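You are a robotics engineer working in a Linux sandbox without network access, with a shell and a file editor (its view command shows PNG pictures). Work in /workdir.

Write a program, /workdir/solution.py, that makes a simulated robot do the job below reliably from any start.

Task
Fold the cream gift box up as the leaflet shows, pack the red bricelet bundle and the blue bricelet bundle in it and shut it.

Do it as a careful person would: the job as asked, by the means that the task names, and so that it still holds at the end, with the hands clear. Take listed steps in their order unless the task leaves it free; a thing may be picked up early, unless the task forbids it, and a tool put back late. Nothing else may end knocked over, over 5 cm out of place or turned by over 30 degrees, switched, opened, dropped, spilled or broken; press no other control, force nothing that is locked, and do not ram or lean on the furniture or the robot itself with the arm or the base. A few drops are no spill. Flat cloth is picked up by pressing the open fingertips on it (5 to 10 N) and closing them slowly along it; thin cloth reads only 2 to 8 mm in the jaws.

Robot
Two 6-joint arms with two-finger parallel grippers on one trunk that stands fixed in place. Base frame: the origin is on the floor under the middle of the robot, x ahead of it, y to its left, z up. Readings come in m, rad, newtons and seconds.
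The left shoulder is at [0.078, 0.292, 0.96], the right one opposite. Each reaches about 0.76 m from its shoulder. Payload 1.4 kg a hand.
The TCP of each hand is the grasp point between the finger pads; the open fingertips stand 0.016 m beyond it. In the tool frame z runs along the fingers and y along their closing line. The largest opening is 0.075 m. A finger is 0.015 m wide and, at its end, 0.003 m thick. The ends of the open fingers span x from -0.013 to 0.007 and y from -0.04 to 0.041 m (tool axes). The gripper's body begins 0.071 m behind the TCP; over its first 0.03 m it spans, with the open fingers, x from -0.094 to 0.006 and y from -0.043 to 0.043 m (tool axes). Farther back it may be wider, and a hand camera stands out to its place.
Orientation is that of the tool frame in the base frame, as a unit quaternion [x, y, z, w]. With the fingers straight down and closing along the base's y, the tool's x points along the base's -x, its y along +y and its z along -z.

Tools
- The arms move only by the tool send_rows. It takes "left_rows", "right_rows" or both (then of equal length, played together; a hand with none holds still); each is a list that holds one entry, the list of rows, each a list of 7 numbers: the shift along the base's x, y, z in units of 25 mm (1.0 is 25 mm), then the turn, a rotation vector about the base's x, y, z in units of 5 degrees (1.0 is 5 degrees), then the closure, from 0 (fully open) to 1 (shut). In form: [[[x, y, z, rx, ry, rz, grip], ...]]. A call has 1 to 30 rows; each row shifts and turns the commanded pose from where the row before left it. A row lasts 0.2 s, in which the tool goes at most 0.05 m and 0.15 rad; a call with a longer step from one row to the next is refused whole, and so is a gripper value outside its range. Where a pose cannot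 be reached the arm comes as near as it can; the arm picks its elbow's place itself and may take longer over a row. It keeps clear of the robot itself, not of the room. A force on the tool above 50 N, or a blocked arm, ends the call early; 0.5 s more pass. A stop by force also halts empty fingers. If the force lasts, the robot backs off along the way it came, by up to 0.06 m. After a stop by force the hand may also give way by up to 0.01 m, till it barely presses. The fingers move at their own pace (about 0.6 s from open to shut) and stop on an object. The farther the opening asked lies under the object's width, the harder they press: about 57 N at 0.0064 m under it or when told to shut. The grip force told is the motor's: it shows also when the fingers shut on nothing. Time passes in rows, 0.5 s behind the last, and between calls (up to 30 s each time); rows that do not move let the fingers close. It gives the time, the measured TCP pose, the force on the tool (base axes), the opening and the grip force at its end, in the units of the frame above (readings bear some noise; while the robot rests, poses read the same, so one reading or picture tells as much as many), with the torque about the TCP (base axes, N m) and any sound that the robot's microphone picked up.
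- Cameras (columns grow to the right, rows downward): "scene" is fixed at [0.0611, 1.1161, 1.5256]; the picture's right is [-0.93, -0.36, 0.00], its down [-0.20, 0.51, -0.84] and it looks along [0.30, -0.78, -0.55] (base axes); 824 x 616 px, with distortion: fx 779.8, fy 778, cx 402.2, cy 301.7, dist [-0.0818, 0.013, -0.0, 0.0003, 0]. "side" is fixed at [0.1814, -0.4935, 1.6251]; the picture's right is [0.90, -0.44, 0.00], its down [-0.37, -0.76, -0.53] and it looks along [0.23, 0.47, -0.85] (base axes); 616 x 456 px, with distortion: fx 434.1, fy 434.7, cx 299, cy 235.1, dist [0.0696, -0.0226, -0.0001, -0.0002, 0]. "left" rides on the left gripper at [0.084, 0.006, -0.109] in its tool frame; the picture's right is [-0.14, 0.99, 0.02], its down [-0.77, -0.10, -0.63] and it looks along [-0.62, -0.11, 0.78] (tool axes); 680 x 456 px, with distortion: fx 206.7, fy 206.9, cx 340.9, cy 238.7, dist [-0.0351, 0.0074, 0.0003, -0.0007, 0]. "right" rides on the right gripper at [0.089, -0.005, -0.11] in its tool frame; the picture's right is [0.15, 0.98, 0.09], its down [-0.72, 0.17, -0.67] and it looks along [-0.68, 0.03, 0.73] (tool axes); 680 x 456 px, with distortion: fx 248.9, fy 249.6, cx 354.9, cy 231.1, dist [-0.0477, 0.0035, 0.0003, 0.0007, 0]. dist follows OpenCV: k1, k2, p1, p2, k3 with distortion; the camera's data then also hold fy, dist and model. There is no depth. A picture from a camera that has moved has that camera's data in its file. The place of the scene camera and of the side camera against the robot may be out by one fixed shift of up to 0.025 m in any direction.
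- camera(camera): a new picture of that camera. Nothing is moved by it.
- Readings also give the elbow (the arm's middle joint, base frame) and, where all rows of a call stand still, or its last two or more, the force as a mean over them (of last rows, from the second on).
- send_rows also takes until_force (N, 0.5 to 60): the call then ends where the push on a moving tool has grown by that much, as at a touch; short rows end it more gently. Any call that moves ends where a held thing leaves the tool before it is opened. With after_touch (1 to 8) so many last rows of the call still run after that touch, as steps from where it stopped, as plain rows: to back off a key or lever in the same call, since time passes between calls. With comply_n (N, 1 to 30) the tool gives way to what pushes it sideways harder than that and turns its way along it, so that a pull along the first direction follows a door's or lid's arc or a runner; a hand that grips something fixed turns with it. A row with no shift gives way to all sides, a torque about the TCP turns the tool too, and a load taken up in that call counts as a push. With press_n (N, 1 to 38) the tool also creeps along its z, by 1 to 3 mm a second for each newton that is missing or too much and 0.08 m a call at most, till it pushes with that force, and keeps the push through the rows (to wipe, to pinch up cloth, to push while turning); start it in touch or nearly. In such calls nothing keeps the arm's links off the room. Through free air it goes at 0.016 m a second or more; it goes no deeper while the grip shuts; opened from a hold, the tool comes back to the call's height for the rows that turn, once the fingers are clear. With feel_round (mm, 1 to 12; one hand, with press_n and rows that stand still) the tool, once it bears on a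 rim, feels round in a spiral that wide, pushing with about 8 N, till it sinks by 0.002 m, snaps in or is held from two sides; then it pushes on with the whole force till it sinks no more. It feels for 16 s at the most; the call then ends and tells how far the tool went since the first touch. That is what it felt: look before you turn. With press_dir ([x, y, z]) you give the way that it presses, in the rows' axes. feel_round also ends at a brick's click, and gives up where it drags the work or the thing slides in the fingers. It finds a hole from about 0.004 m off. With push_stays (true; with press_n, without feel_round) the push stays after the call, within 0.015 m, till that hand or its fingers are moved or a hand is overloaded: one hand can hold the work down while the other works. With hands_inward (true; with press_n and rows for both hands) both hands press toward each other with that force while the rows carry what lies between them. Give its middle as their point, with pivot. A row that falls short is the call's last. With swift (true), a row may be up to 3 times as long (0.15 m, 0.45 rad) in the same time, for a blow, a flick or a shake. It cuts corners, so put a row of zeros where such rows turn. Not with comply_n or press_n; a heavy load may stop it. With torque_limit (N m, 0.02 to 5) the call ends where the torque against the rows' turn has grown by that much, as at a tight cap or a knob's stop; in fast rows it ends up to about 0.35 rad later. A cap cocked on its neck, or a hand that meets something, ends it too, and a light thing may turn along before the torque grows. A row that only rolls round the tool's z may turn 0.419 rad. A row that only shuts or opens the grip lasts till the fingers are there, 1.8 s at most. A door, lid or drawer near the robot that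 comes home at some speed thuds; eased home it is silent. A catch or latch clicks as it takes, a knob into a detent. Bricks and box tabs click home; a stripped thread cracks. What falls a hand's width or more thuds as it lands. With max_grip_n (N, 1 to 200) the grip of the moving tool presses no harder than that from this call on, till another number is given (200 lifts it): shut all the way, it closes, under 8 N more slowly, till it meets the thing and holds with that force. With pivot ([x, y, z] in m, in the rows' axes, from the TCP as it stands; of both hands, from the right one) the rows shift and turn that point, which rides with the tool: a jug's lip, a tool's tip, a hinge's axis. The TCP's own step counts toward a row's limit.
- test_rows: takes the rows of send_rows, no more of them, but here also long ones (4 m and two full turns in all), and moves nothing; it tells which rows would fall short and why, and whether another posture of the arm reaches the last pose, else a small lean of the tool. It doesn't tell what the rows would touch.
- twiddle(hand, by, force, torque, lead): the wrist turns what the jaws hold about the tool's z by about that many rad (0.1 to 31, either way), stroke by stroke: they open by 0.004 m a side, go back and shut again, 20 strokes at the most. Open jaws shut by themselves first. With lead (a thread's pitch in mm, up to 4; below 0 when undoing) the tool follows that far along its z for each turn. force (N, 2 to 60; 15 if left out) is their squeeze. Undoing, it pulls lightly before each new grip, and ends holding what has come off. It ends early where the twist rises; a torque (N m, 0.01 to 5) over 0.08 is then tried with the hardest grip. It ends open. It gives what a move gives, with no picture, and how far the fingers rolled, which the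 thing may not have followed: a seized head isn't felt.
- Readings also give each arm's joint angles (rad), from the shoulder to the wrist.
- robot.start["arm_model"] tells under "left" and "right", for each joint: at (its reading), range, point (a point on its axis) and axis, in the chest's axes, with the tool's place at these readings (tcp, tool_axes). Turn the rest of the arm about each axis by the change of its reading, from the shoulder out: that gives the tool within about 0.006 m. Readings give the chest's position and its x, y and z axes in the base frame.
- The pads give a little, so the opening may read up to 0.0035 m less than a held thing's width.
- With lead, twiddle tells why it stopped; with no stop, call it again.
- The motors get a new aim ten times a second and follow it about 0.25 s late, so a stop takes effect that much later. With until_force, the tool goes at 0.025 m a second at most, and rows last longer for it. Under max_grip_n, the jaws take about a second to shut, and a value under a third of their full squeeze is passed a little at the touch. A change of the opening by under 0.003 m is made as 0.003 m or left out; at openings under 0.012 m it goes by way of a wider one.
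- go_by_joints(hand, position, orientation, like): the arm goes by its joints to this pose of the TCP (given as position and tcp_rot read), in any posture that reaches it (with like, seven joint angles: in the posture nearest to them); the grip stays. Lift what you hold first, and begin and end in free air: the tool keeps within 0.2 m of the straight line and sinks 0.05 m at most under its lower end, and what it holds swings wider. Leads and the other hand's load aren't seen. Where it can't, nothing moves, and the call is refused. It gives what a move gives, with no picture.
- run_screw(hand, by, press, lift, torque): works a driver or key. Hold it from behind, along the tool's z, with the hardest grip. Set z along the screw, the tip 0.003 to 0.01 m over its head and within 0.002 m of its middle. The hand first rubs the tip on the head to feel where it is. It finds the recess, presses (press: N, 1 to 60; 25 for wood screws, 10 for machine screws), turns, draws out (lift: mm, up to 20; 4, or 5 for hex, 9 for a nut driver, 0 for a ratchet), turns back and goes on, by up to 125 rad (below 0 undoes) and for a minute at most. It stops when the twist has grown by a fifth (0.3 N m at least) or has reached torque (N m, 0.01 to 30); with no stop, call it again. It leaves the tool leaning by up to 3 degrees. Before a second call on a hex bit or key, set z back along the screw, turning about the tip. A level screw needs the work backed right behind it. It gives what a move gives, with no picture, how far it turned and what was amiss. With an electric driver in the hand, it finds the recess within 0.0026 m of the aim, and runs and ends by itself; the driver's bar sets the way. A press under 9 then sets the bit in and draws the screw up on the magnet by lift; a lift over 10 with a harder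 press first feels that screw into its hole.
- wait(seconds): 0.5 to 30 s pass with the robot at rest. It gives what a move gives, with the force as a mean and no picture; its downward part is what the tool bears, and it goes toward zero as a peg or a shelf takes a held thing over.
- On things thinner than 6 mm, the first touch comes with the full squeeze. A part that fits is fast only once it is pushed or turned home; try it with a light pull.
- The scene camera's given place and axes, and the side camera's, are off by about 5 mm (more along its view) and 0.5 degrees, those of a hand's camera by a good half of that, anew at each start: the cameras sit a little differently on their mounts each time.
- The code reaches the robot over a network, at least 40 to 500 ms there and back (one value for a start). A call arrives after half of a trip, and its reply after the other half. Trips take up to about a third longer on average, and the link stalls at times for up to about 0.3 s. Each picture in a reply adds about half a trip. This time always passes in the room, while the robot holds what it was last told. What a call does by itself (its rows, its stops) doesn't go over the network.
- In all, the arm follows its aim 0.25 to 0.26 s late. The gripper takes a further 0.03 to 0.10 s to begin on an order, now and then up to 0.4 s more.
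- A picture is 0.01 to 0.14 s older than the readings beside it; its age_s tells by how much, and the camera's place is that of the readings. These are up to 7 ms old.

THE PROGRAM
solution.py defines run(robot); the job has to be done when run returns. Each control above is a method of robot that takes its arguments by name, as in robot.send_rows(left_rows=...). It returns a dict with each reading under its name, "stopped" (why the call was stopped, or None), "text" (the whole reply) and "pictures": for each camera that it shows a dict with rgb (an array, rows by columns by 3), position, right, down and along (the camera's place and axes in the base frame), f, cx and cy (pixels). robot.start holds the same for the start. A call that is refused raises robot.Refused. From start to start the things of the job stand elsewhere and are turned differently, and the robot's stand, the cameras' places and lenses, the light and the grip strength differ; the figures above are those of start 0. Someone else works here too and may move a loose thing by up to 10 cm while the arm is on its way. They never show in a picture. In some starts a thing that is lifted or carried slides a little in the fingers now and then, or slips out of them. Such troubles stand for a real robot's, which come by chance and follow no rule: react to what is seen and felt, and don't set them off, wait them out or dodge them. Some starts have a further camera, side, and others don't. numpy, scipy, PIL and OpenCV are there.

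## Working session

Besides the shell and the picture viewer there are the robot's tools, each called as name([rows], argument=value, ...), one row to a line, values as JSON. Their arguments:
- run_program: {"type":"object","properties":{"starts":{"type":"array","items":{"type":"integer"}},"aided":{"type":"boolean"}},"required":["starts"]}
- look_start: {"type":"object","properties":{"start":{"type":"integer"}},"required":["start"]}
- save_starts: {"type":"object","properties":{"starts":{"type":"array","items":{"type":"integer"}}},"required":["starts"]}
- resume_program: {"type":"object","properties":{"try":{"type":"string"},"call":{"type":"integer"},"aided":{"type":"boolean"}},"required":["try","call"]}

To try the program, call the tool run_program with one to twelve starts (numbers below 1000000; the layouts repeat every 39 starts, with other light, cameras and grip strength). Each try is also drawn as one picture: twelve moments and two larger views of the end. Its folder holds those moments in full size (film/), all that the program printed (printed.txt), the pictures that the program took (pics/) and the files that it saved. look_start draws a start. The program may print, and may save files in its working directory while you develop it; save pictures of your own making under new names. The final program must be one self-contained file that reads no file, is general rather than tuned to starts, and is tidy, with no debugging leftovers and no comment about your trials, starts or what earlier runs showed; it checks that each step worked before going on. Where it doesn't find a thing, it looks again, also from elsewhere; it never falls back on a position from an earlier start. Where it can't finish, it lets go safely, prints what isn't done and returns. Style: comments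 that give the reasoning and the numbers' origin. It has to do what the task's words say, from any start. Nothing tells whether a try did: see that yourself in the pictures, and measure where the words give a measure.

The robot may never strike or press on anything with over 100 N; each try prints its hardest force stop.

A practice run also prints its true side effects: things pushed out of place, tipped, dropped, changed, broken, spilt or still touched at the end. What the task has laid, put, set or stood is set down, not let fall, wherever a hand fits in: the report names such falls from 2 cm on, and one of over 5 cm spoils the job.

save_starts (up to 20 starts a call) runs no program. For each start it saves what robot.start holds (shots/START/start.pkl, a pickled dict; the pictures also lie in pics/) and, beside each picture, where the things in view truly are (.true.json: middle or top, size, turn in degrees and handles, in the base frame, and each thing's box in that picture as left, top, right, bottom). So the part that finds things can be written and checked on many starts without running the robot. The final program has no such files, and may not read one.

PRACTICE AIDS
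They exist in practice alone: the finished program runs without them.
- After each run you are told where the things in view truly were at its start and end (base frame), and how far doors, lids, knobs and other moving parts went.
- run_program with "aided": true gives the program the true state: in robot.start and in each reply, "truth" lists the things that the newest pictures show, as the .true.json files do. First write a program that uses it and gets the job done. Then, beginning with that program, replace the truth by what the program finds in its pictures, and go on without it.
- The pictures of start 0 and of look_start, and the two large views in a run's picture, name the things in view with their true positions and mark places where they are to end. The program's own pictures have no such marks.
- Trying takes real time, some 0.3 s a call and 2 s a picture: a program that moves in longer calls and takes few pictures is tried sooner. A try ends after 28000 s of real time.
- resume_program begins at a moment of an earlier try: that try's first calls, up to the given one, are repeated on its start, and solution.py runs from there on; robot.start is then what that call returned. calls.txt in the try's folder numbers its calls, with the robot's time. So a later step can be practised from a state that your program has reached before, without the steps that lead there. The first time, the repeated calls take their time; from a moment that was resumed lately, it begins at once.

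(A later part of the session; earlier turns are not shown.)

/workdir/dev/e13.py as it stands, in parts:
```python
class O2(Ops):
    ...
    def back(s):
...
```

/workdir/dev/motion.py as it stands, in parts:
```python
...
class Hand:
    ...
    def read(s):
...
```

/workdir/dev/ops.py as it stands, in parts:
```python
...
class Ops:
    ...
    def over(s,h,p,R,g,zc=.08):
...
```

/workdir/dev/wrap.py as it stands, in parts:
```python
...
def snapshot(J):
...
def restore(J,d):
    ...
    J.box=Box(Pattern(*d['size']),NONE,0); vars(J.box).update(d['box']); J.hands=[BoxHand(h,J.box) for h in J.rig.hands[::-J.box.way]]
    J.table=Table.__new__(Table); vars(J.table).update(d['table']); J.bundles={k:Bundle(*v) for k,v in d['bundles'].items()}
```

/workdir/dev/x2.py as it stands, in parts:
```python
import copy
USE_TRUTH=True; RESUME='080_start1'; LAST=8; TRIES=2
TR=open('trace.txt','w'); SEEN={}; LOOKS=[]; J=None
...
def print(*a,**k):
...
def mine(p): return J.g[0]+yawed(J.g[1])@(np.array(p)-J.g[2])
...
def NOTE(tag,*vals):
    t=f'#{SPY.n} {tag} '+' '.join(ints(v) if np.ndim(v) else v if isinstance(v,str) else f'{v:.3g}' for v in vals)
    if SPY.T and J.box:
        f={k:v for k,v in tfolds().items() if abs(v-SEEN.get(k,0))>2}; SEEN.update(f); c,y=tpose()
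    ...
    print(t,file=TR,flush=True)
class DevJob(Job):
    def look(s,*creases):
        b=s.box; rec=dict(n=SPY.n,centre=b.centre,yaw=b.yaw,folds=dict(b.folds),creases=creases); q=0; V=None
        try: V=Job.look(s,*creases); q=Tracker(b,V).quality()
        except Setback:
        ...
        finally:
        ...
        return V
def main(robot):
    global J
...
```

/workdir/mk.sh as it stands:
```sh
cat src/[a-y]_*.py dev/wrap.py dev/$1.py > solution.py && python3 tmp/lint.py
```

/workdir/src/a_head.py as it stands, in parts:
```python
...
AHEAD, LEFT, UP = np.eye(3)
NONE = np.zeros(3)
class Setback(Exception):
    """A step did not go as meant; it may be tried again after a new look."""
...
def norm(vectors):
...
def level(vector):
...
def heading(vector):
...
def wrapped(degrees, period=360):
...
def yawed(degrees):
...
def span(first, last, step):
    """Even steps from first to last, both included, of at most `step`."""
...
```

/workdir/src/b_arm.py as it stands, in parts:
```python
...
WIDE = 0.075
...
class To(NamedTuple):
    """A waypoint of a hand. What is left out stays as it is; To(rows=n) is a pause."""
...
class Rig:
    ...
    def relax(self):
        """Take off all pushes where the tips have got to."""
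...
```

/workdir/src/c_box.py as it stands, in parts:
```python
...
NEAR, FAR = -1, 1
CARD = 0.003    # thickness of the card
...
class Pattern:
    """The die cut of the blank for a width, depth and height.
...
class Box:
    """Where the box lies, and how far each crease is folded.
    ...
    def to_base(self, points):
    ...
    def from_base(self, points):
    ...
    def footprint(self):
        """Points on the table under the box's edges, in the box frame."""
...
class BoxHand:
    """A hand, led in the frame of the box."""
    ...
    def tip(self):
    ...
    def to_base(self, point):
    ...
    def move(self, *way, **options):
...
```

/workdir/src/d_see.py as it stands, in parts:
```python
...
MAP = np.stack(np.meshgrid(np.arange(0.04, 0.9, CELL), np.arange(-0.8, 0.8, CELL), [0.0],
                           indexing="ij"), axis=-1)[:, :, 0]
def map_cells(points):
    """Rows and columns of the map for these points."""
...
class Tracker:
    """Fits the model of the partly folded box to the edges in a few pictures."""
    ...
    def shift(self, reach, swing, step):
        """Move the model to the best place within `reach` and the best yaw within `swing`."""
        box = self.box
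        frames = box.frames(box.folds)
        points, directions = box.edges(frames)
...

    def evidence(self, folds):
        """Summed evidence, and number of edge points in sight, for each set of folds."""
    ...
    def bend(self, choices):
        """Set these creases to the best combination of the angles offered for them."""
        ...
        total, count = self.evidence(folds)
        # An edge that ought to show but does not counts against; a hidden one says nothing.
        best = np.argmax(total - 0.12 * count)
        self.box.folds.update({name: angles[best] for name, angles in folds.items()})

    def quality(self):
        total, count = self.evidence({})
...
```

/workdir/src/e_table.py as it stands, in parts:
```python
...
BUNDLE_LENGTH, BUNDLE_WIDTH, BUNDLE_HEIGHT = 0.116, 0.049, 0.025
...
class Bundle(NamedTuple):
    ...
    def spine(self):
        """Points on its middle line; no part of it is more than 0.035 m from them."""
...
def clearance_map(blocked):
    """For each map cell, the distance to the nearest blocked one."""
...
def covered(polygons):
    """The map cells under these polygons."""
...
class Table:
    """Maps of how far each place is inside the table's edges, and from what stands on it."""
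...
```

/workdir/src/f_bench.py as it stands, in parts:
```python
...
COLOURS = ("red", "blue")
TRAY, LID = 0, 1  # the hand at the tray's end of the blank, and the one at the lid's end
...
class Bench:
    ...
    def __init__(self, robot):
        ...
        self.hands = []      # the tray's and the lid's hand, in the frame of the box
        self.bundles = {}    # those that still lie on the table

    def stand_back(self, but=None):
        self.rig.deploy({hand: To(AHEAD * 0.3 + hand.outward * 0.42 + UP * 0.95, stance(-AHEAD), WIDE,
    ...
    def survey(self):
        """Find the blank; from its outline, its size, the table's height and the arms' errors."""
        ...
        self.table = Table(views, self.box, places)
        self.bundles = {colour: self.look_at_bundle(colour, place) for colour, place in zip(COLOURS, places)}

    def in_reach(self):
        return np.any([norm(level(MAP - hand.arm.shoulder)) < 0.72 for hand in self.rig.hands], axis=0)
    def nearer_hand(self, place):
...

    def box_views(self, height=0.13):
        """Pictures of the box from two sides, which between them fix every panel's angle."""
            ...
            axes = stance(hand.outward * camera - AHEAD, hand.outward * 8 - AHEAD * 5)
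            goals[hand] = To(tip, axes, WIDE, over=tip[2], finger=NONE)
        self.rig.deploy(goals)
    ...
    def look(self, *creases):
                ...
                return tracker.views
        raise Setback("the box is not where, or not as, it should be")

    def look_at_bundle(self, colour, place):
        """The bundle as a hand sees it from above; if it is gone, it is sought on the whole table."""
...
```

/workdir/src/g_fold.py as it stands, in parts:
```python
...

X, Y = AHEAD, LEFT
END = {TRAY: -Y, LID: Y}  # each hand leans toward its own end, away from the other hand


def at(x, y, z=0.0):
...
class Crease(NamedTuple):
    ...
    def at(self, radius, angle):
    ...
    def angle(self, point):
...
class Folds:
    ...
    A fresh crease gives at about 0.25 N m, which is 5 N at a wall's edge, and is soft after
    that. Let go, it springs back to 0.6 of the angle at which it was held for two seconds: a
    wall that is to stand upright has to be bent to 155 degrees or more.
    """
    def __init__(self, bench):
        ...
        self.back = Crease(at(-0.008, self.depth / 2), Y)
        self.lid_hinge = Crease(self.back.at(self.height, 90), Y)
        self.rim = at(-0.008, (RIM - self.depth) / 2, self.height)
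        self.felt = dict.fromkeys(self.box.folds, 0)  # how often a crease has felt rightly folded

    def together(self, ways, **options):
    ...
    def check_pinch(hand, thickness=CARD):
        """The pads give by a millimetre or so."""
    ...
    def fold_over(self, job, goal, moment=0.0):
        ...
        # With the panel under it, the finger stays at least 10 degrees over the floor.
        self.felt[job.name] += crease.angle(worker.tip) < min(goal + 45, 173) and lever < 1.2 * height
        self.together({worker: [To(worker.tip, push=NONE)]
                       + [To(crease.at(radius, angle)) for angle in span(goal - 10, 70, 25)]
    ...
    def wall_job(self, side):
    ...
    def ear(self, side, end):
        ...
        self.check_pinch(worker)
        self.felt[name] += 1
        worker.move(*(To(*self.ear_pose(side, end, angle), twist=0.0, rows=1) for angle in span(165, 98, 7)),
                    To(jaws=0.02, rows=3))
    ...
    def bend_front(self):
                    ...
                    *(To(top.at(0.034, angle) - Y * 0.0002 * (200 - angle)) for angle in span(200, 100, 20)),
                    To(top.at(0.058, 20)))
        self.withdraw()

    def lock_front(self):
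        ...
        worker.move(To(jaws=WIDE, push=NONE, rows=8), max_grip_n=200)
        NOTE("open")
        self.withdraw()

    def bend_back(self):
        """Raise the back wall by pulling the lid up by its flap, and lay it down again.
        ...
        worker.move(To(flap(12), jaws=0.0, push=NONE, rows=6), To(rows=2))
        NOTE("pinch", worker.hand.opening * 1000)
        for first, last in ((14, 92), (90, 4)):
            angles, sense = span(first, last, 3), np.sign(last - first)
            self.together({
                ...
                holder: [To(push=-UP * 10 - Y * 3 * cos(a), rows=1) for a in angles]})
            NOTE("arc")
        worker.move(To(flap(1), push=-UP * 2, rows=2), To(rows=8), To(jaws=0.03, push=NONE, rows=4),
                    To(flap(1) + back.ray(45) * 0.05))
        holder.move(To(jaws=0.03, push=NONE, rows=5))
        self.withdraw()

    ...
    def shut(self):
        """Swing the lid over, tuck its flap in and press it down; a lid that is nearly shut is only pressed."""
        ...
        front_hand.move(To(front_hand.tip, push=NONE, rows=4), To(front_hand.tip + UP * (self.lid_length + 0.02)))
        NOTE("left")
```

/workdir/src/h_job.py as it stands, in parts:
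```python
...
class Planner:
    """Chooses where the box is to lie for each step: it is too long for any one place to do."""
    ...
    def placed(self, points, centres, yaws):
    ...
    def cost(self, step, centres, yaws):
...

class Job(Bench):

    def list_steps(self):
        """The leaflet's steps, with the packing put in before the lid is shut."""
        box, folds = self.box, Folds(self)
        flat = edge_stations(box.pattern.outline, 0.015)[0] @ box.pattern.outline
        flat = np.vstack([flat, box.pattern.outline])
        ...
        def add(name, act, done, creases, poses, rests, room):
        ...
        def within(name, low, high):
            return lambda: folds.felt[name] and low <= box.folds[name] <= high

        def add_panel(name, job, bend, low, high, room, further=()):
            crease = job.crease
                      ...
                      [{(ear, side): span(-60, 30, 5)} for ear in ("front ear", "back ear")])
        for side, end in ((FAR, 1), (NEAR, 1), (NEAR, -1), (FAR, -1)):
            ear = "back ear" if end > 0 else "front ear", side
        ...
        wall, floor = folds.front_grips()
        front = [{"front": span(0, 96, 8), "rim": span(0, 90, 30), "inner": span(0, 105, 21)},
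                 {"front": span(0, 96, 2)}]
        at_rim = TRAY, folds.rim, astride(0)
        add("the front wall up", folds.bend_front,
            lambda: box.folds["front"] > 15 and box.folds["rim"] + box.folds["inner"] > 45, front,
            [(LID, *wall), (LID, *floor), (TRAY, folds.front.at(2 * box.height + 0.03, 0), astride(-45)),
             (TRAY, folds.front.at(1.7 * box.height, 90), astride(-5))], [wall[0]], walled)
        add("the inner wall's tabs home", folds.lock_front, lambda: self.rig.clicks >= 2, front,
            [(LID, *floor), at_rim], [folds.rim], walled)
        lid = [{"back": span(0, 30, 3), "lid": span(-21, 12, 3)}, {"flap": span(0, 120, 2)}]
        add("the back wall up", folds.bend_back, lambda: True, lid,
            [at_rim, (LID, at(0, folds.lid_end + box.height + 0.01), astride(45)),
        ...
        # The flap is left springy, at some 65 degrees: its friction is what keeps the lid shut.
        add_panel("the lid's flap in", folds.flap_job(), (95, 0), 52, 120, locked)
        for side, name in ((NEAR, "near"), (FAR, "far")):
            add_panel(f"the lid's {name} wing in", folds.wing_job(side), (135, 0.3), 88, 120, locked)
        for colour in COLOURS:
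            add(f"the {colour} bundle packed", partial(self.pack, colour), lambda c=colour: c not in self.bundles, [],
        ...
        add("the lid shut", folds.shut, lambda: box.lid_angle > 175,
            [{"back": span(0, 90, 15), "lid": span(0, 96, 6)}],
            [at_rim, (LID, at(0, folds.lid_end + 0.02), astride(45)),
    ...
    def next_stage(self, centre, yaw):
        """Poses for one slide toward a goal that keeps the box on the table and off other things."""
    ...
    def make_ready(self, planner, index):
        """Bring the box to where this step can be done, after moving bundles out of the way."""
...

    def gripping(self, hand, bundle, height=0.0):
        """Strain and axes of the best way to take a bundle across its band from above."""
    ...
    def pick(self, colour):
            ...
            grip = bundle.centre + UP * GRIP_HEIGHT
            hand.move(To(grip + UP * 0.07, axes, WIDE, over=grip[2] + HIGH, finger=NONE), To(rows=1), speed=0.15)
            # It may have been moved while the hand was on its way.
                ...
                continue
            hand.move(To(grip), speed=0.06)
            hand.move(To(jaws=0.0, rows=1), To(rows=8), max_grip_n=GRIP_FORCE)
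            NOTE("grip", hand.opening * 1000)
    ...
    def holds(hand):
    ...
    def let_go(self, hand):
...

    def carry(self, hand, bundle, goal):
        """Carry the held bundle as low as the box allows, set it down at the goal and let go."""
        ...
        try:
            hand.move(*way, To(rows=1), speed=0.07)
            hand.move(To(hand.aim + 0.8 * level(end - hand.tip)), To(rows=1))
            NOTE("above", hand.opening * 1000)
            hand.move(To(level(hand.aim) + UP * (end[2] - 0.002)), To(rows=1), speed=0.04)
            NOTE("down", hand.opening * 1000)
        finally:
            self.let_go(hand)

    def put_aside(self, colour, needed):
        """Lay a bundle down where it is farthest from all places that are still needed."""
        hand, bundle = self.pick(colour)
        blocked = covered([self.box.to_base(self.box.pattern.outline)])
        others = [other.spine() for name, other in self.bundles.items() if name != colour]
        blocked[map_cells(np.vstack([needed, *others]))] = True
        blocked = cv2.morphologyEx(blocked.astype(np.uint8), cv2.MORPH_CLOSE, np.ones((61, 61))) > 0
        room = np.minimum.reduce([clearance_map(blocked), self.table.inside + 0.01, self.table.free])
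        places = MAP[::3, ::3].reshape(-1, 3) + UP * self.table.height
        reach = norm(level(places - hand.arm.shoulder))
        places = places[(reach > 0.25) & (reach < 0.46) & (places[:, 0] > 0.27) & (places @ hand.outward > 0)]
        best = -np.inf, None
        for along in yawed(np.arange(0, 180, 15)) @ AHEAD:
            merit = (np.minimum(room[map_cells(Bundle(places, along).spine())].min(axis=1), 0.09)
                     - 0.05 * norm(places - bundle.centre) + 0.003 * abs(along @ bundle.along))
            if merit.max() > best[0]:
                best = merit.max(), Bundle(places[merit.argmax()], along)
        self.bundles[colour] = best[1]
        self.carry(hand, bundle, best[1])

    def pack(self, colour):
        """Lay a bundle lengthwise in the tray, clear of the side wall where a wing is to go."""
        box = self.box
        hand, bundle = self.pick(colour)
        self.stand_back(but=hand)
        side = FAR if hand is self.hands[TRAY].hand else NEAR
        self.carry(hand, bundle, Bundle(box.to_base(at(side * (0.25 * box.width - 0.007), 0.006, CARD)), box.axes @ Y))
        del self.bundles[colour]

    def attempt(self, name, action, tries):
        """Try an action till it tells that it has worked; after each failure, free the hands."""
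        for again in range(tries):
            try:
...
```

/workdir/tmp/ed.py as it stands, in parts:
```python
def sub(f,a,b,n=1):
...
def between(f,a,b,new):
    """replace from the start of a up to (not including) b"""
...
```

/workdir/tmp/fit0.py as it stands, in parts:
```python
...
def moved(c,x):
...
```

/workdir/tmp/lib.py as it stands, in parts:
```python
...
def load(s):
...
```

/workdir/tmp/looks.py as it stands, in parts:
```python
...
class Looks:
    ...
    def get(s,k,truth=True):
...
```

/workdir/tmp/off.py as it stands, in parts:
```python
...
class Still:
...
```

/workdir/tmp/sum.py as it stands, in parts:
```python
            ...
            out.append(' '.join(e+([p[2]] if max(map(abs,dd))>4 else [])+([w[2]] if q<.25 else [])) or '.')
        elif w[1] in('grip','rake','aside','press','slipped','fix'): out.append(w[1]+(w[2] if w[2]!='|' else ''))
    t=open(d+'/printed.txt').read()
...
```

View /workdir/tmp/m.png

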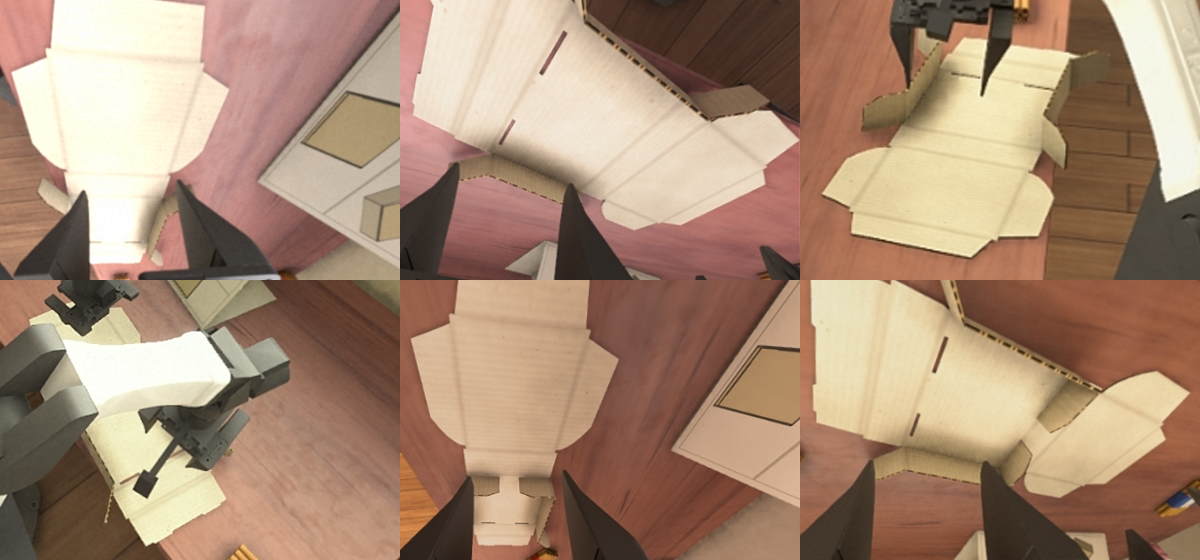

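```bash
cd /workdir && cat > tmp/p1.py <<'EOF'
exec(open('/workdir/tmp/ed.py').read())
D='src/d_see.py'; F='src/f_bench.py'; G='src/g_fold.py'; H='src/h_job.py'
between(D,"        # An edge that ought to show but does not","        self.box.folds.update",'''        # An edge that ought to show but does not counts against; a hidden one says nothing.
        # Where the pictures leave it open, the angles that are expected win.
        unexpected = sum((angles - self.box.folds[name])**2 for name, angles in folds.items())
        best = np.argmax(total - 0.12 * count + 2 * np.exp(-unexpected / 20**2))
''')
sub(D,"    def quality(self):",'''    def follow(self, reach, swing, creases):
        """Fit place and creases from coarse to fine. Gives how clearly the pictures bear them out."""
        self.shift(reach, swing, 0.005)
        for step in (0.002, 0.0007):
            self.shift(3 * step, np.degrees(3 * step / 0.2), step)
            for choices in creases:
                self.bend(choices)
        total, count = self.evidence({})
        return total[0] / max(count[0], 200)

@@''')
s=open('/workdir/'+D).read(); open('/workdir/'+D,'w').write(s[:s.index('@@')]+'\n')
between(F,"        box = self.box\n        for height, reach, swing","        raise Setback(\"the box is not where",'''        for height in (0.14, 0.2):
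            tracker = Tracker(self.box, self.box_views(height))
            clarity = tracker.follow(0.03, 8, creases)
            # A model that has caught on the wrong edges is at most 0.7 times as clear as a true one.
            if clarity < 0.85 * self.clarity:
                clarity = tracker.follow(0.14, 40, creases)
            if clarity > 0.7 * self.clarity:
                self.clarity = max(clarity, 0.3)
                return tracker.views
        self.clarity = max(0.8 * self.clarity, 0.3)
''')
sub(F,"        self.bundles = {}    # those that still lie on the table\n","        self.bundles = {}    # those that still lie on the table\n        self.clarity = 0.35  # how clearly the box's edges showed when it was last found\n")
sub(F,"def box_views(self, height=0.13):","def box_views(self, height):")
sub(F,"goals[hand] = To(tip, axes, WIDE, over=tip[2], finger=NONE)","goals[hand] = To(tip, axes, 0.0, over=tip[2], finger=NONE)")
sub(G,'''        self.felt = dict.fromkeys(self.box.folds, 0)  # how often a crease has felt rightly folded
''','')
between(G,"        self.felt[job.name] +=","        self.together({worker: [To(worker.tip, push=NONE)]",'''        if crease.angle(worker.tip) < min(goal + 45, 173) and lever < 1.2 * height:
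            self.box.folds[job.name] = SPRING_BACK * crease.angle(worker.tip)
''')
sub(G,"        self.felt[name] += 1\n","        self.box.folds[name] = SPRING_BACK * 160\n")
sub(G,"X, Y = AHEAD, LEFT\n","X, Y = AHEAD, LEFT\nSPRING_BACK = 0.58        # let go, a crease keeps this much of the angle at which it was held\n")
sub(G,'''    that. Let go, it springs back to 0.6 of the angle at which it was held for two seconds: a
    wall that is to stand upright has to be bent to 155 degrees or more.''','''    that. As it springs back, a wall that is to stand upright has to be bent to 155 degrees or
    more, and held there for two seconds. Each move leaves the folds that it expects in the
    model of the box, for the next look to check.''')
sub(G,'''                    To(top.at(0.058, 20)))
''','''                    To(top.at(0.058, 20)))
        self.box.folds.update(front=SPRING_BACK * 88, rim=SPRING_BACK * 88)
''')
sub(G,'''        NOTE("open")
''','''        NOTE("open")
        kept = 1 if self.rig.clicks >= 2 else SPRING_BACK
        self.box.folds.update(front=kept * 90, rim=kept * 80, inner=kept * 100)
''')
sub(G,'''        NOTE("left")
''','''        NOTE("left")
        self.box.folds.update(back=90, lid=90, flap=90)
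''')
sub(H,"lambda: folds.felt[name] and low <=","lambda: low <=")
between(H,"        def add_panel(","        for side, end in ((FAR, 1)",'''        def add_panel(name, job, bend, done, room, further=()):
            crease = job.crease
            add(name, partial(folds.fold_over, job, *bend), done, [{job.name: span(0, 120, 2)}, *further],
                [(job.role, crease.at(job.height, 0), job.axes), (1 - job.role, job.held, job.holding)],
                [job.held, crease.at(job.height + 0.02, 0)], room)

        def upright(side):
            """Ears that stay bent far back tell best that their wall has gone far enough over."""
            return box.folds["wall", side] >= 84 and box.folds["front ear", side] + box.folds["back ear", side] < -45

        for side, name in ((NEAR, "near"), (FAR, "far")):
            # From 135 degrees on the ears lie on the blank and have to be bent back: hence 0.75 N m.
            add_panel(f"the {name} side wall up", folds.wall_job(side), (135, 0.75), partial(upright, side), flat,
                      [{(ear, side): span(-60, 30, 5)} for ear in ("front ear", "back ear")])
''')
sub(H,'(95, 0), 52, 120, locked)','(95, 0), within("flap", 48, 120), locked)')
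sub(H,'(135, 0.3), 88, 120, locked)','(135, 0.3),\n                      within(("wing", side), 90, 120), locked)')
between(H,'        front = [{"front"','        at_rim =','''        front = [{"front": span(0, 72, 6), "rim": span(0, 72, 8)}, {"front": span(0, 72, 2)}, {"rim": span(0, 72, 3)}]
''')
sub(H,'box.folds["rim"] + box.folds["inner"] > 45, front','box.folds["rim"] > 40, front')
sub(H,"lambda: self.rig.clicks >= 2, front,","lambda: self.rig.clicks >= 2, [],")
sub(H,'''[{"back": span(0, 90, 15), "lid": span(0, 96, 6)}]''','''[{"back": span(0, 90, 10), "lid": span(0, 96, 6)}, {"lid": span(0, 96, 1.5)}, {"flap": span(20, 90, 10)}]''')
sub('dev/x2.py',"q=Tracker(b,V).quality()","q=s.clarity")
sub('dev/wrap.py',"g=J.g)","g=J.g,clarity=J.clarity)")
sub('dev/wrap.py',"    J.table=Table.__new__","    J.clarity=d.get('clarity',.35); J.table=Table.__new__")
sub('tmp/t6.py',"Tracker(b,V).quality()","B.clarity")
EOF
python3 tmp/p1.py; sh mk.sh x2 | grep -v attr; cat src/e_table.py; cat tmp/t4.py | cut -c1-260
```

```text
# --------------------------------------------------------------------------------------
# The table and the bundles
# --------------------------------------------------------------------------------------

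BUNDLE_LENGTH, BUNDLE_WIDTH, BUNDLE_HEIGHT = 0.116, 0.049, 0.025
GRIP_HEIGHT = 0.004  # of the fingertips over the bundle's underside
GRIP_FORCE = 5.0     # soft food is dented from about 7 N


class Bundle(NamedTuple):
    centre: np.ndarray  # under its middle, on what it lies on
    along: np.ndarray

    def spine(self):
        """Points on its middle line; no part of it is more than 0.035 m from them."""
        return self.centre[..., None, :] + self.along[..., None, :] * np.c_[[-0.035, 0, 0.035]]


def clearance_map(blocked):
    """For each map cell, the distance to the nearest blocked one."""
    return cv2.distanceTransform((~blocked).astype(np.uint8), cv2.DIST_L2, 5) * CELL


def covered(polygons):
    """The map cells under these polygons."""
    cells = np.zeros(MAP.shape[:2], np.uint8)
    for polygon in polygons:
        cv2.fillPoly(cells, [np.column_stack(map_cells(polygon)[::-1]).astype(np.int32)], 1)
    return cells > 0


def median_of(layers, shown):
    """Cell by cell, the median of the layers that show the cell; 0 where none does."""
    layers, shown = np.array(layers), np.array(shown)[..., None]
    ranked = np.sort(np.where(shown, layers, np.inf), axis=0)
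    count = shown.sum(axis=0, keepdims=True)
    middle = sum(np.take_along_axis(ranked, rank, axis=0) for rank in ((count - 1) // 2, count // 2))
    return np.where(count > 0, middle / 2, 0)[0].astype(np.float32)


class Table:
    """Maps of how far each place is inside the table's edges, and from what stands on it."""

    def __init__(self, views, box, bundles):
        self.height = box.centre[2]
        images, shown = zip(*(view.from_above(self.height) for view in views))
        # Only what lies at the table's height falls on the same cells in all pictures, so the
        # lines of the floor drop out of the median.
        slopes = median_of([np.dstack(slopes_of(image, own, 1.5)) for image, own in zip(images, shown)],
                           shown)
        loose = clearance_map(covered([box.to_base(box.pattern.outline)])) < 0.022
        for place in bundles:
            loose |= norm(MAP - level(place)) < 0.11
        slopes[loose] = 0
        borne = np.array([box.centre, *bundles])
        front, self.inside = self.edge(slopes, borne, span(145, 215, 1))
        slopes[self.inside < 0.025] = 0
        for end in (-90, 90):
            near = slopes * (self.inside < 0.35)[..., None]
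            self.inside = np.minimum(self.inside, self.edge(near, borne, front + end + span(-1, 1, 1))[1])
        # Any other clear edge is the foot of something; keep off it and all that is behind it.
        # Wood figure makes steps of up to 4 % a cell, the leaflet's foot of 15 % and more.
        feet = (norm(slopes) > 0.09) & (self.inside > 0.04) & (np.sum(shown, axis=0) >= 3)
        feet = cv2.morphologyEx(feet.astype(np.uint8), cv2.MORPH_OPEN, np.ones((2, 2)))
        self.free = clearance_map(np.cumsum(feet, axis=0) > 0)

    @staticmethod
    def edge(slopes, borne, headings):
        """The clearest straight edge that faces one of these headings, beyond the places borne.

        Gives its heading and each cell's distance inside it.
        """
        # It takes a 5 % step along 0.1 m to count; else the table runs on out of the map.
        best = 0.1 / CELL * 0.5, np.mean(headings), np.full(MAP.shape[:2], np.inf)
        for outward in headings:
            normal = yawed(outward) @ AHEAD
            steps = slopes[..., :3] * normal[0] + slopes[..., 3:] * normal[1]
            distance = MAP @ normal - np.max(borne @ normal)
            cells = distance > 0.03
            rank = np.rint(distance[cells] / CELL).astype(int)
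            strength = norm(steps[cells])**2
            votes = np.bincount(rank, strength / (strength + 0.04**2), minlength=1)
            if votes.max() > best[0]:
                best = votes.max(), outward, votes.argmax() * CELL - distance
        return best[1:]


def band_colour(log_rgb, colour):
    """How strongly a pixel has the colour of a bundle's band, on the log scale.

    Wood and wafers are reddish too, but have far more green than blue, which the band has not.
    """
    red, green, blue = np.moveaxis(log_rgb, -1, 0)
    return red - 1.6 * green + 0.6 * blue if colour == "red" else blue - red


def spot_bundle(views, colour, height, allowed):
    """The allowed place where the pictures show most of this band's colour."""
    total = count = 0
    for view in views:
        image, shown = view.from_above(height + BUNDLE_HEIGHT / 2)
        if np.any(shown & allowed):
            strength = band_colour(image, colour)
            strength = np.clip(strength - np.median(strength[shown & allowed]) - 0.3, 0, 1) * shown
            total, count = total + cv2.GaussianBlur(strength, (0, 0), 3), count + shown
    strength = total / np.maximum(count, 3) * allowed
    return MAP.reshape(-1, 3)[strength.argmax()] + UP * height


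def see_bundle(view, colour, near):
    """The bundle with this band within 0.12 m of a place, from a close picture; or None."""
    ticks = np.arange(-0.17, 0.17, 0.001)
    grid = near + np.stack(np.meshgrid(ticks, ticks, [0.8 * BUNDLE_HEIGHT], indexing="ij"), -1)[:, :, 0]
    pixels = view.project(grid)
    image, shown = sample(view.log, pixels), view.shows(pixels)
    strength = cv2.GaussianBlur(band_colour(image, colour), (0, 0), 1.5)
    within = shown & (norm(level(grid - near)) < 0.14)
    if not within.any():
        return None
    usual, peak = np.percentile(strength[within], [90, 99.9])
    if peak - usual < 0.2:
        return None
    # The white label parts the band: join patches less than 40 mm apart, and take the largest.
    band = within & (strength > usual + 0.55 * (peak - usual))
    labels = cv2.connectedComponents(cv2.dilate(band.astype(np.uint8), np.ones((41, 41))))[1]
    band &= labels == np.bincount(labels[band]).argmax()
    points = grid[band]
    # The grooves between the wafers give the direction.
    along_x, along_y = slopes_of(image[..., :2], shown, 1.0)
    close = norm(grid - points.mean(axis=0)) < 0.05
    twice = np.sum(((along_x + 1j * along_y)**2)[close & (norm(grid - points.mean(axis=0)) > 0.03)])
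    across = yawed(np.degrees(np.angle(twice)) / 2) @ AHEAD
    along = np.cross(across, UP)
    low, high = np.percentile(points @ np.c_[along, across], [1, 99], axis=0)
    if not (0.015 < (high - low)[0] < 0.06 and abs((high - low)[1] - BUNDLE_WIDTH) < 0.015):
        return None
    return Bundle(np.c_[along, across] @ (low + high) / 2 + UP * near[2], along)


from off import *
class TB: pass
for s in [int(a) for a in sys.argv[1:]] or range(39):
    st,T,B=load(s); o,yaw,size,inside,free,B=pickle.load(open(f'lay{s}.pkl','rb'))
    j=Job(Still(st)); j.box=Box(Pattern(*size),o,yaw); j.hands=[BoxHand(h,j.box) for h in j.rig.hands[::-j.box.way]]
    j.table=TB(); j.table.inside,j.table.free,j.table.height=inside,free,o[2]; t=time.time()
    S=j.list_steps(); P=Planner(j,S); pl=P.plan(0); txt=''; last=None
    for x,(c,y) in zip(S,pl):
        k=f' ({c[0]*100:.0f},{c[1]*100:.0f},{y:.0f})'; txt+=(k if k!=last else '')+str(min(9,int(P.cost(x,c[None],np.array([y]))[0]*5))); last=k
    print(s,txt)
```

```bash
cd /workdir && cat > tmp/jump.py <<'EOF'
# jumps of things while no hand is low near them
import sys,glob,pickle,numpy as np
for pat in sys.argv[1:]:
  for d in sorted(glob.glob(f'/workdir/runs/{pat}*')):
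    try: L=pickle.load(open(d+'/log.pkl','rb'))
    except Exception: continue
    last={}; out=[]; touched={}
    for i,(name,kw,r) in enumerate(L):
        if 'left_position' not in r: continue
        H=np.array([r['left_position'],r['right_position']])
        for k,p in last.items():
            if np.any((np.linalg.norm(H[:,:2]-p[:2],axis=1)<(.4 if k=='box' else .12))&(H[:,2]<p[2]+.075)): touched[k]=i
        for t in r.get('truth',[]):
            c=np.array(t['centre'] if 'centre' in t else [0,0,0])
            k='box' if t['name']=='cream gift box' else ('bL' if c[1]>0 else 'bR') if 'bundle' in t['name'] else None
            if not k: continue
            if k in last and np.linalg.norm(c-last[k])>.012 and touched.get(k,-9)<last.get(k+'i',np.array([0]))[0]-1: out.append(f'#{i}{k}:{np.linalg.norm(c-last[k])*1000:.0f}')
            last[k]=c; last[k+'i']=np.array([i,9,-9])
    print(d.split('/')[-1],*out[:6],end='; ')
EOF
python3 tmp/jump.py 066 067 068 069 076 080 082; python3 tmp/lv2.py 080_start0 176 192 | cut -c1-150 | sed 's/ F[-0-9,]*//g'; grep -n "look" runs/080_start0/trace.txt | sed -n 5,9p | cut -c1-80
```

```text
066_start17; 066_start24; 066_start9; 067_start9; 068_start9; 069_start9; 076_start9 #287bL:476 #287bL:476 #288bL:478 #288bL:478 #289bL:474 #289bL:474; 080_start0 #637bR:73 #638bR:73 #638bR:73 #639bR:73 #639bR:73 #644bR:73; 080_start1 #349box:63 #507bR:521 #507bR:521 #508bR:518 #508bR:518 #509bR:515; 080_start2 #491bR:91 #496bR:73 #497bR:73 #497bR:73 #498bR:73 #498bR:73; 080_start3; 082_start2; #176 t458 box 0,0,0 |r -242,-602,85 -185,-608,85 w57 |l -33,207,127 41,199,131 w75 | lbe=-41 ls=93 lfe=-41 
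#177 t463 box 0,0,0 |r -9,-120,130 -13,-47,139 w74 |l -33,207,127 41,199,131 w75 |  
#178 t464 box 0,0,0 |r -9,-120,129 -13,-47,139 w74 |l -33,207,127 41,199,131 w75 |  
#183 t471 box 0,0,0 |r -9,-120,129 -13,-47,139 w74 |l -12,190,12 w0 |  
#184 t474 box 0,0,0 |r -15,11,15 w0 |l -12,190,11 w0 |  
#185 t480 box -84,-162,-9 |r -52,-40,-2 w0 |l -10,148,2 w0 |  
#186 t482 box -85,-163,-10 |r -47,-40,84 w0 |l -10,148,87 w0 |  
#187 t485 box -85,-163,-10 |r -46,-174,127 -62,-101,135 w75 |l -10,148,87 w0 |  
#188 t488 box -85,-163,-10 |r -46,-174,127 -62,-101,135 w75 |l -40,144,127 34,149,131 w75 |  
#189 t489 box -85,-163,-10 |r -46,-174,127 -62,-101,135 w75 |l -40,144,127 34,149,131 w75 |  
14:#164 look q0.33 453,118,20 nW~96 nFE~-45 nBE~0 | nW=93 nFE=-41 nBE=-41 | d-1,
19:#182 look q0.33 453,118,20 |  | d-1,-2,0
20:#193 look q0.22 437,-116,10 |  | d0,51,-0
21:#204 look q0.33 410,-189,4 |  | d1,1,-0
22:#215 look q0.31 403,-211,2 |  | d2,1,1
```

```bash
cd /workdir && cat > tmp/p1.py <<'EOF'
exec(open('/workdir/tmp/ed.py').read())
D='src/d_see.py'; F='src/f_bench.py'; G='src/g_fold.py'; H='src/h_job.py'
between(H,"        box = self.box\n        for _ in range(8):","    def gripping",'''        box, moved = self.box, []
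        for rounds in range(12):
            plan = planner.plan(index)
            rooms = [planner.placed(step.room, *pose) for step, pose in zip(planner.steps[index:], plan)]
            centre, yaw = plan[0]
            needed = np.vstack([rooms[0], box.to_base(box.footprint())])
            # The fingers slip a little in each slide; after many, near enough has to do.
            there = norm(centre - box.centre) < 0.006 + 0.002 * rounds and abs(yaw - box.yaw) < 2 + rounds / 2
            if not there:
                centres, yaws, swept = self.next_stage(centre, yaw)
                needed = np.vstack([needed, swept])
            in_the_way = [colour for colour, bundle in self.bundles.items() if moved.count(colour) < 2
                          and norm(level(needed[:, None] - bundle.spine())).min() < (0.038 if colour in moved else 0.05)]
            if in_the_way:
                moved.append(in_the_way[0])
                self.put_aside(in_the_way[0], needed, np.vstack(rooms))
            elif there:
                return
            else:
                self.slide(centres, yaws)
            self.look()
        raise Setback("the box does not slide to where it is needed")

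''')
sub(H,'''            hand.move(To(grip + UP * 0.07, axes, WIDE, over''','''            jaws = BUNDLE_WIDTH + 0.016 if self.in_tray(bundle.centre) else WIDE
            hand.move(To(grip + UP * 0.07, axes, WIDE, over''')
sub(H,"            hand.move(To(grip), speed=0.06)\n","            hand.move(To(jaws=jaws), To(grip), speed=0.06)\n")
between(H,"        try:\n            hand.move(*way","    def attempt",'''        try:
            hand.move(*way, To(rows=1), speed=0.07)
            hand.move(To(hand.aim + 0.8 * level(end - hand.tip)), To(rows=1))
            NOTE("above", hand.opening * 1000)
            hand.move(To(level(hand.aim) + UP * (end[2] - 0.002)), To(rows=1), speed=0.04)
            NOTE("down", hand.opening * 1000)
            if not self.holds(hand):
                raise Setback("the bundle has slipped out of the fingers")
        except Setback:
            if self.holds(hand):
                self.rig.relax()
                hand.move(To(start, axes, over=path[:, 2].max()), speed=0.05)
            raise
        finally:
            self.bundles[colour] = Bundle(level(hand.tip) + UP * goal.centre[2], goal.along)
            self.let_go(hand)

    def put_aside(self, colour, needed, later):
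        """Lay a bundle down clear of the places needed now and, if it can be, of those needed later."""
        def room_beside(places):
            blocked = covered([self.box.to_base(self.box.pattern.outline)])
            blocked[map_cells(places)] = True
            return clearance_map(cv2.morphologyEx(blocked.astype(np.uint8), cv2.MORPH_CLOSE, np.ones((61, 61)),
                                                  borderType=cv2.BORDER_CONSTANT, borderValue=0) > 0)

        hand, bundle = self.pick(colour)
        others = [other.spine() for name, other in self.bundles.items() if name != colour]
        now = np.minimum.reduce([room_beside(np.vstack([needed, *others])), self.table.inside + 0.02, self.table.free])
        room = 4 * np.minimum(now, 0.065) + np.minimum(np.minimum(now, room_beside(later)), 0.09)
        places = MAP[::3, ::3].reshape(-1, 3) + UP * self.table.height
        reach = norm(level(places - hand.arm.shoulder))
        places = places[(reach > 0.25) & (reach < 0.48) & (places[:, 0] > 0.27) & (places @ hand.outward > 0)]
        best = -np.inf, None
        for along in yawed(np.arange(0, 180, 15)) @ AHEAD:
            merit = (room[map_cells(Bundle(places, along).spine())].min(axis=1)
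                     - 0.05 * norm(places - bundle.centre) + 0.003 * abs(along @ bundle.along))
            if merit.max() > best[0]:
                best = merit.max(), Bundle(places[merit.argmax()], along)
        NOTE("aside", best[1].centre[:2] * 1000, now[map_cells(best[1].spine())].min() * 1000)
        self.carry(colour, hand, bundle, best[1])

    def in_tray(self, place):
        return np.all(np.abs(self.box.from_base(place)[:2]) < self.box.pattern.size[:2] / 2)

    def pack(self, colour):
        """Lay a bundle lengthwise in the tray, clear of the side wall where a wing is to go."""
        box = self.box
        hand, bundle = self.pick(colour)
        self.stand_back(but=hand)
        side = -self.side_taken or (FAR if hand is self.hands[TRAY].hand else NEAR)
        place = at(side * (0.25 * box.width - 0.007), 0.006, CARD)
        self.carry(colour, hand, bundle, Bundle(box.to_base(place), box.axes @ Y))
        seen = self.bundles[colour] = self.look_at_bundle(colour, box.to_base(place))
        # Wings and flap can nudge a bundle by a centimetre; the picture is good to half of that.
        off = np.abs(box.from_base(seen.spine()) - place)
        NOTE("packed", (box.from_base(seen.centre) - place)[:2] * 1000, off[:, 0].max() * 1000)
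        if off[:, 0].max() < 0.014 and off[1, 1] < 0.018:
            self.side_taken = side
            del self.bundles[colour]

''')
sub(H,"    def carry(self, hand, bundle, goal):","    def carry(self, colour, hand, bundle, goal):")
sub(H,"class Job(Bench):\n\n","class Job(Bench):\n    \"\"\"The steps of the job, and the moving of box and bundles between them.\"\"\"\n\n    side_taken = 0  # the side of the tray that holds the first bundle\n\n")
sub(H,"folds.bend_back, lambda: True,","folds.bend_back, lambda: folds.back_bent,")
sub(G,"        self.lid_hinge = Crease","        self.back_bent = False\n        self.lid_hinge = Crease")
sub(G,'''        NOTE("pinch", worker.hand.opening * 1000)
''','''        NOTE("pinch", worker.hand.opening * 1000)
        self.check_pinch(worker)
''')
sub(G,'''            NOTE("arc")
''','''            NOTE("arc")
            self.check_pinch(worker)
            self.back_bent = self.back_bent or back.angle(worker.tip) > 75
        self.box.folds.update(back=8, flap=18)
''')
open('/workdir/'+H,'a').write('''
    def work(self):
        """Do the steps in their order. Gives the names of those that are not done."""
        if not self.attempt("the survey", lambda again: self.survey(), 3):
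            return ["all of the job, as the blank and the bundles were not found"]
        planner = Planner(self, self.list_steps())
        for index, step in enumerate(planner.steps):
            if not self.attempt(step.name, partial(self.do_step, planner, index), 6):
                return [step.name for step in planner.steps[index:]]
        return []


def run(robot):
    job = Job(robot)
    undone = job.work()
    with suppress(Setback, robot.Refused):
        job.stand_back()
    print("Not done: " + "; ".join(undone) if undone else "The box is folded, packed and shut.")
''')
sub(F,"for colour, place in zip(COLOURS, places)}\n","for colour, place in zip(COLOURS, places)}\n        return True\n")
# dev driver: use the real control flow
X='dev/x2.py'
between(X,"def main(robot):",None,'''    def survey(s):
        if RESUME:
            robot=SPY; fs=[pickle.load(open(f'/workdir/runs/{RESUME}/{f}','rb')) for f in os.listdir(f'/workdir/runs/{RESUME}') if f.startswith('state')]
            d=min(fs,key=lambda d:abs(d['time']-robot.start['time'])); SPY.n=d['n']; s.first=d['index']; SPY.T={**d['T'],**SPY.T} if SPY.T else {}
            restore(s,d); return True
        s.first=0; s.g=None; Job.survey(s); b=s.box
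        if SPY.T:
            t=SPY.T['box']; v=np.subtract(SPY.T['lid']['centre'],t['centre']); s.g=(b.centre.copy(),wrapped(b.yaw-heading(v)+90,180),np.array([*t['centre'][:2],t['foot_top_z'][0]]))
            NOTE('survey',b.pattern.size*1000,np.array(t['size'][:2])*1000,*[min(([*(mine(t['centre'])-x.centre)[:2]*1000,wrapped(t['yaw']+J.g[1]-heading(x.along),180)] for t in SPY.B),key=norm) for x in s.bundles.values()])
        return True
    def do_step(s,P,i,again):
        if i<s.first: return True
        if i>=LAST or again>=TRIES: raise SystemExit(f'STOP at {i}')
        if not again:
            pickle.dump(dict(snapshot(s),time=s.rig.reply['time'],n=SPY.n,index=i,T=SPY.T),open(f'state{i}.pkl','wb'))
            print(f'== {i} {P.steps[i].name} #{SPY.n}',file=TR)
        return Job.do_step(s,P,i,again)
def main(robot):
    global J
    J=DevJob(robot); J.g=None
    try: u=J.work(); J.stand_back(); SEEN.clear(); NOTE('end'); print('UNDONE',u[0]) if u else print('ALL DONE')
    except SystemExit as e: print(e)
    finally: pickle.dump(LOOKS,open('looks.pkl','wb'))
''')
sub(X,"if SPY.T and J.box:","if SPY.T and J.g:")
sub(X,"USE_TRUTH=True; RESUME='080_start1'; LAST=8; TRIES=2","USE_TRUTH=False; RESUME=None; LAST=99; TRIES=4")
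EOF
python3 tmp/p1.py; sh mk.sh x2 | grep -v attr; cat > tmp/t8.py <<'EOF'
# offline logistics with perfect execution
from off import *
class TB: pass
OUT=[]
def NOTE(t,*v):
    if t=='aside': OUT.append(f'A{v[1]:.0f}')
class Sim(Job):
    def look(s,*a): pass
    def slide(s,c,y): s.box.centre,s.box.yaw=c[-1],y[-1]; OUT.append('s')
    def pick(s,c):
        b=s.bundles[c]; h=s.nearer_hand(b.centre); st=s.gripping(h,b)[0]
        if st>1.2: OUT.append(f'RAKE{st:.1f}')
        return h,b
    def carry(s,c,h,b,g): s.bundles[c]=g
for s in [int(a) for a in sys.argv[1:]] or range(39):
    st,T,_=load(s); o,yaw,size,inside,free,B=pickle.load(open(f'lay{s}.pkl','rb')); OUT.clear()
    j=Sim(Still(st)); j.box=Box(Pattern(*size),o,yaw); j.hands=[BoxHand(h,j.box) for h in j.rig.hands[::-j.box.way]]
    j.table=TB(); j.table.inside,j.table.free,j.table.height=inside,free,o[2]
    j.bundles={c:Bundle(np.array([*b['centre'][:2],o[2]]),yawed(b['yaw'])@AHEAD) for c,b in zip(COLOURS,B)}
    S=j.list_steps(); P=Planner(j,S); F=j.box.folds
    try:
      for i,x in enumerate(S):
        j.make_ready(P,i); OUT.append('.,;!'[min(3,int(P.cost(x,j.box.centre[None],np.array([j.box.yaw]))[0]*2))])
        if i<6: F[list(x.creases[0])[0]]=90
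        if i==7: F.update(front=90,rim=80,inner=100)
        if i in(12,13): c=COLOURS[i-12]; j.pick(c); del j.bundles[c]
    except Setback as e: OUT.append(str(e))
    print(s,''.join(OUT),end=' | ')
EOF
cd tmp && time python3 t8.py
```

```text
Traceback (most recent call last):
  File "/workdir/tmp/t8.py", line 23, in <module>
    j.make_ready(P,i); OUT.append('.,;!'[min(3,int(P.cost(x,j.box.centre[None],np.array([j.box.yaw]))[0]*2))])
    ~~~~~~~~~~~~^^^^^
  File "/workdir/src/h_job.py", line 203, in make_ready
    self.put_aside(in_the_way[0], needed, np.vstack(rooms))
    ~~~~~~~~~~~~~~^^^^^^^^^^^^^^^^^^^^^^^^^^^^^^^^^^^^^^^^^
  File "/workdir/src/h_job.py", line 321, in put_aside
    NOTE("aside", best[1].centre[:2] * 1000, now[map_cells(best[1].spine())].min() * 1000)
    ^^^^
NameError: name 'NOTE' is not defined. Did you mean: 'NONE'?

real	0m1.569s
user	0m1.518s
sys	0m0.169s
```

```bash
cd /workdir/tmp && sed -i "s#^from off import \*#exec(open('/workdir/tmp/off.py').read())#" t8.py && time python3 t8.py
```

```text
0 A92s.s.s.s.....s...s.... | 1 s.A96s.s.........s.... | 2 A90s.s..........s.... | 3 A90s....s.......A91s.... | 4 A91s.A93s...s......s.ss.... | 5 A87s.s..........s.... | 6 A91s.A91s..........s.... | 7 A74s.s..........s..RAKE3.4.. | 8 s.A94s..........A92s.... | 9 .s..........s.... | 10 A92s.A91s.s.......s..s.s... | 11 s...........A92s.... | 12 .s.....s.....s.... | 13 .A90s..........s.... | 14 .ss..........s..RAKE1.4.. | 15 A92s.s.........A92s.s.s... | 16 A90s.A95ss.....s.....s.... | 17 A136ss.s..........s.... | 18 A94s...........s.... | 19 A179A96s.s..........s.... | 20 s.s..........ss.... | 21 s...........s.... | 22 A86s.A92ss.....s.....s.... | 23 .A92s..........s.... | 24 A94s.A92s.s........s.ss.... | 25 A91s.A90s..........s.... | 26 A84.s..........s....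 | 27 A80s.s..........s.... | 28 A53s.A95s.s........s.s.s... | 29 A78ss.A91ss...s......s.s.s... | 30 A94ss...........s.... | 31 A96s.A91s..........s.... | 32 A125s...........s.... | 33 .A92s..........s.... | 34 A90s.s.........A96s.ss.... | 35 A90RAKE1.2A90s.s..........s...RAKE1.6. | 36 s.A113s.........s.ss.... | 37 s.s........A91s..ss..RAKE4.5.. | 38 A92A94s.s........s..ss.... | 
real	0m49.063s
user	0m46.404s
sys	0m2.448s
```

```bash
cd /workdir; sed -i "s/elif w\[1\] in('grip','rake','aside','press','slipped','fix')/elif w[1] in('grip','rake','packed','slip','fix')/" tmp/sum.py
```

```text
(no output)
```

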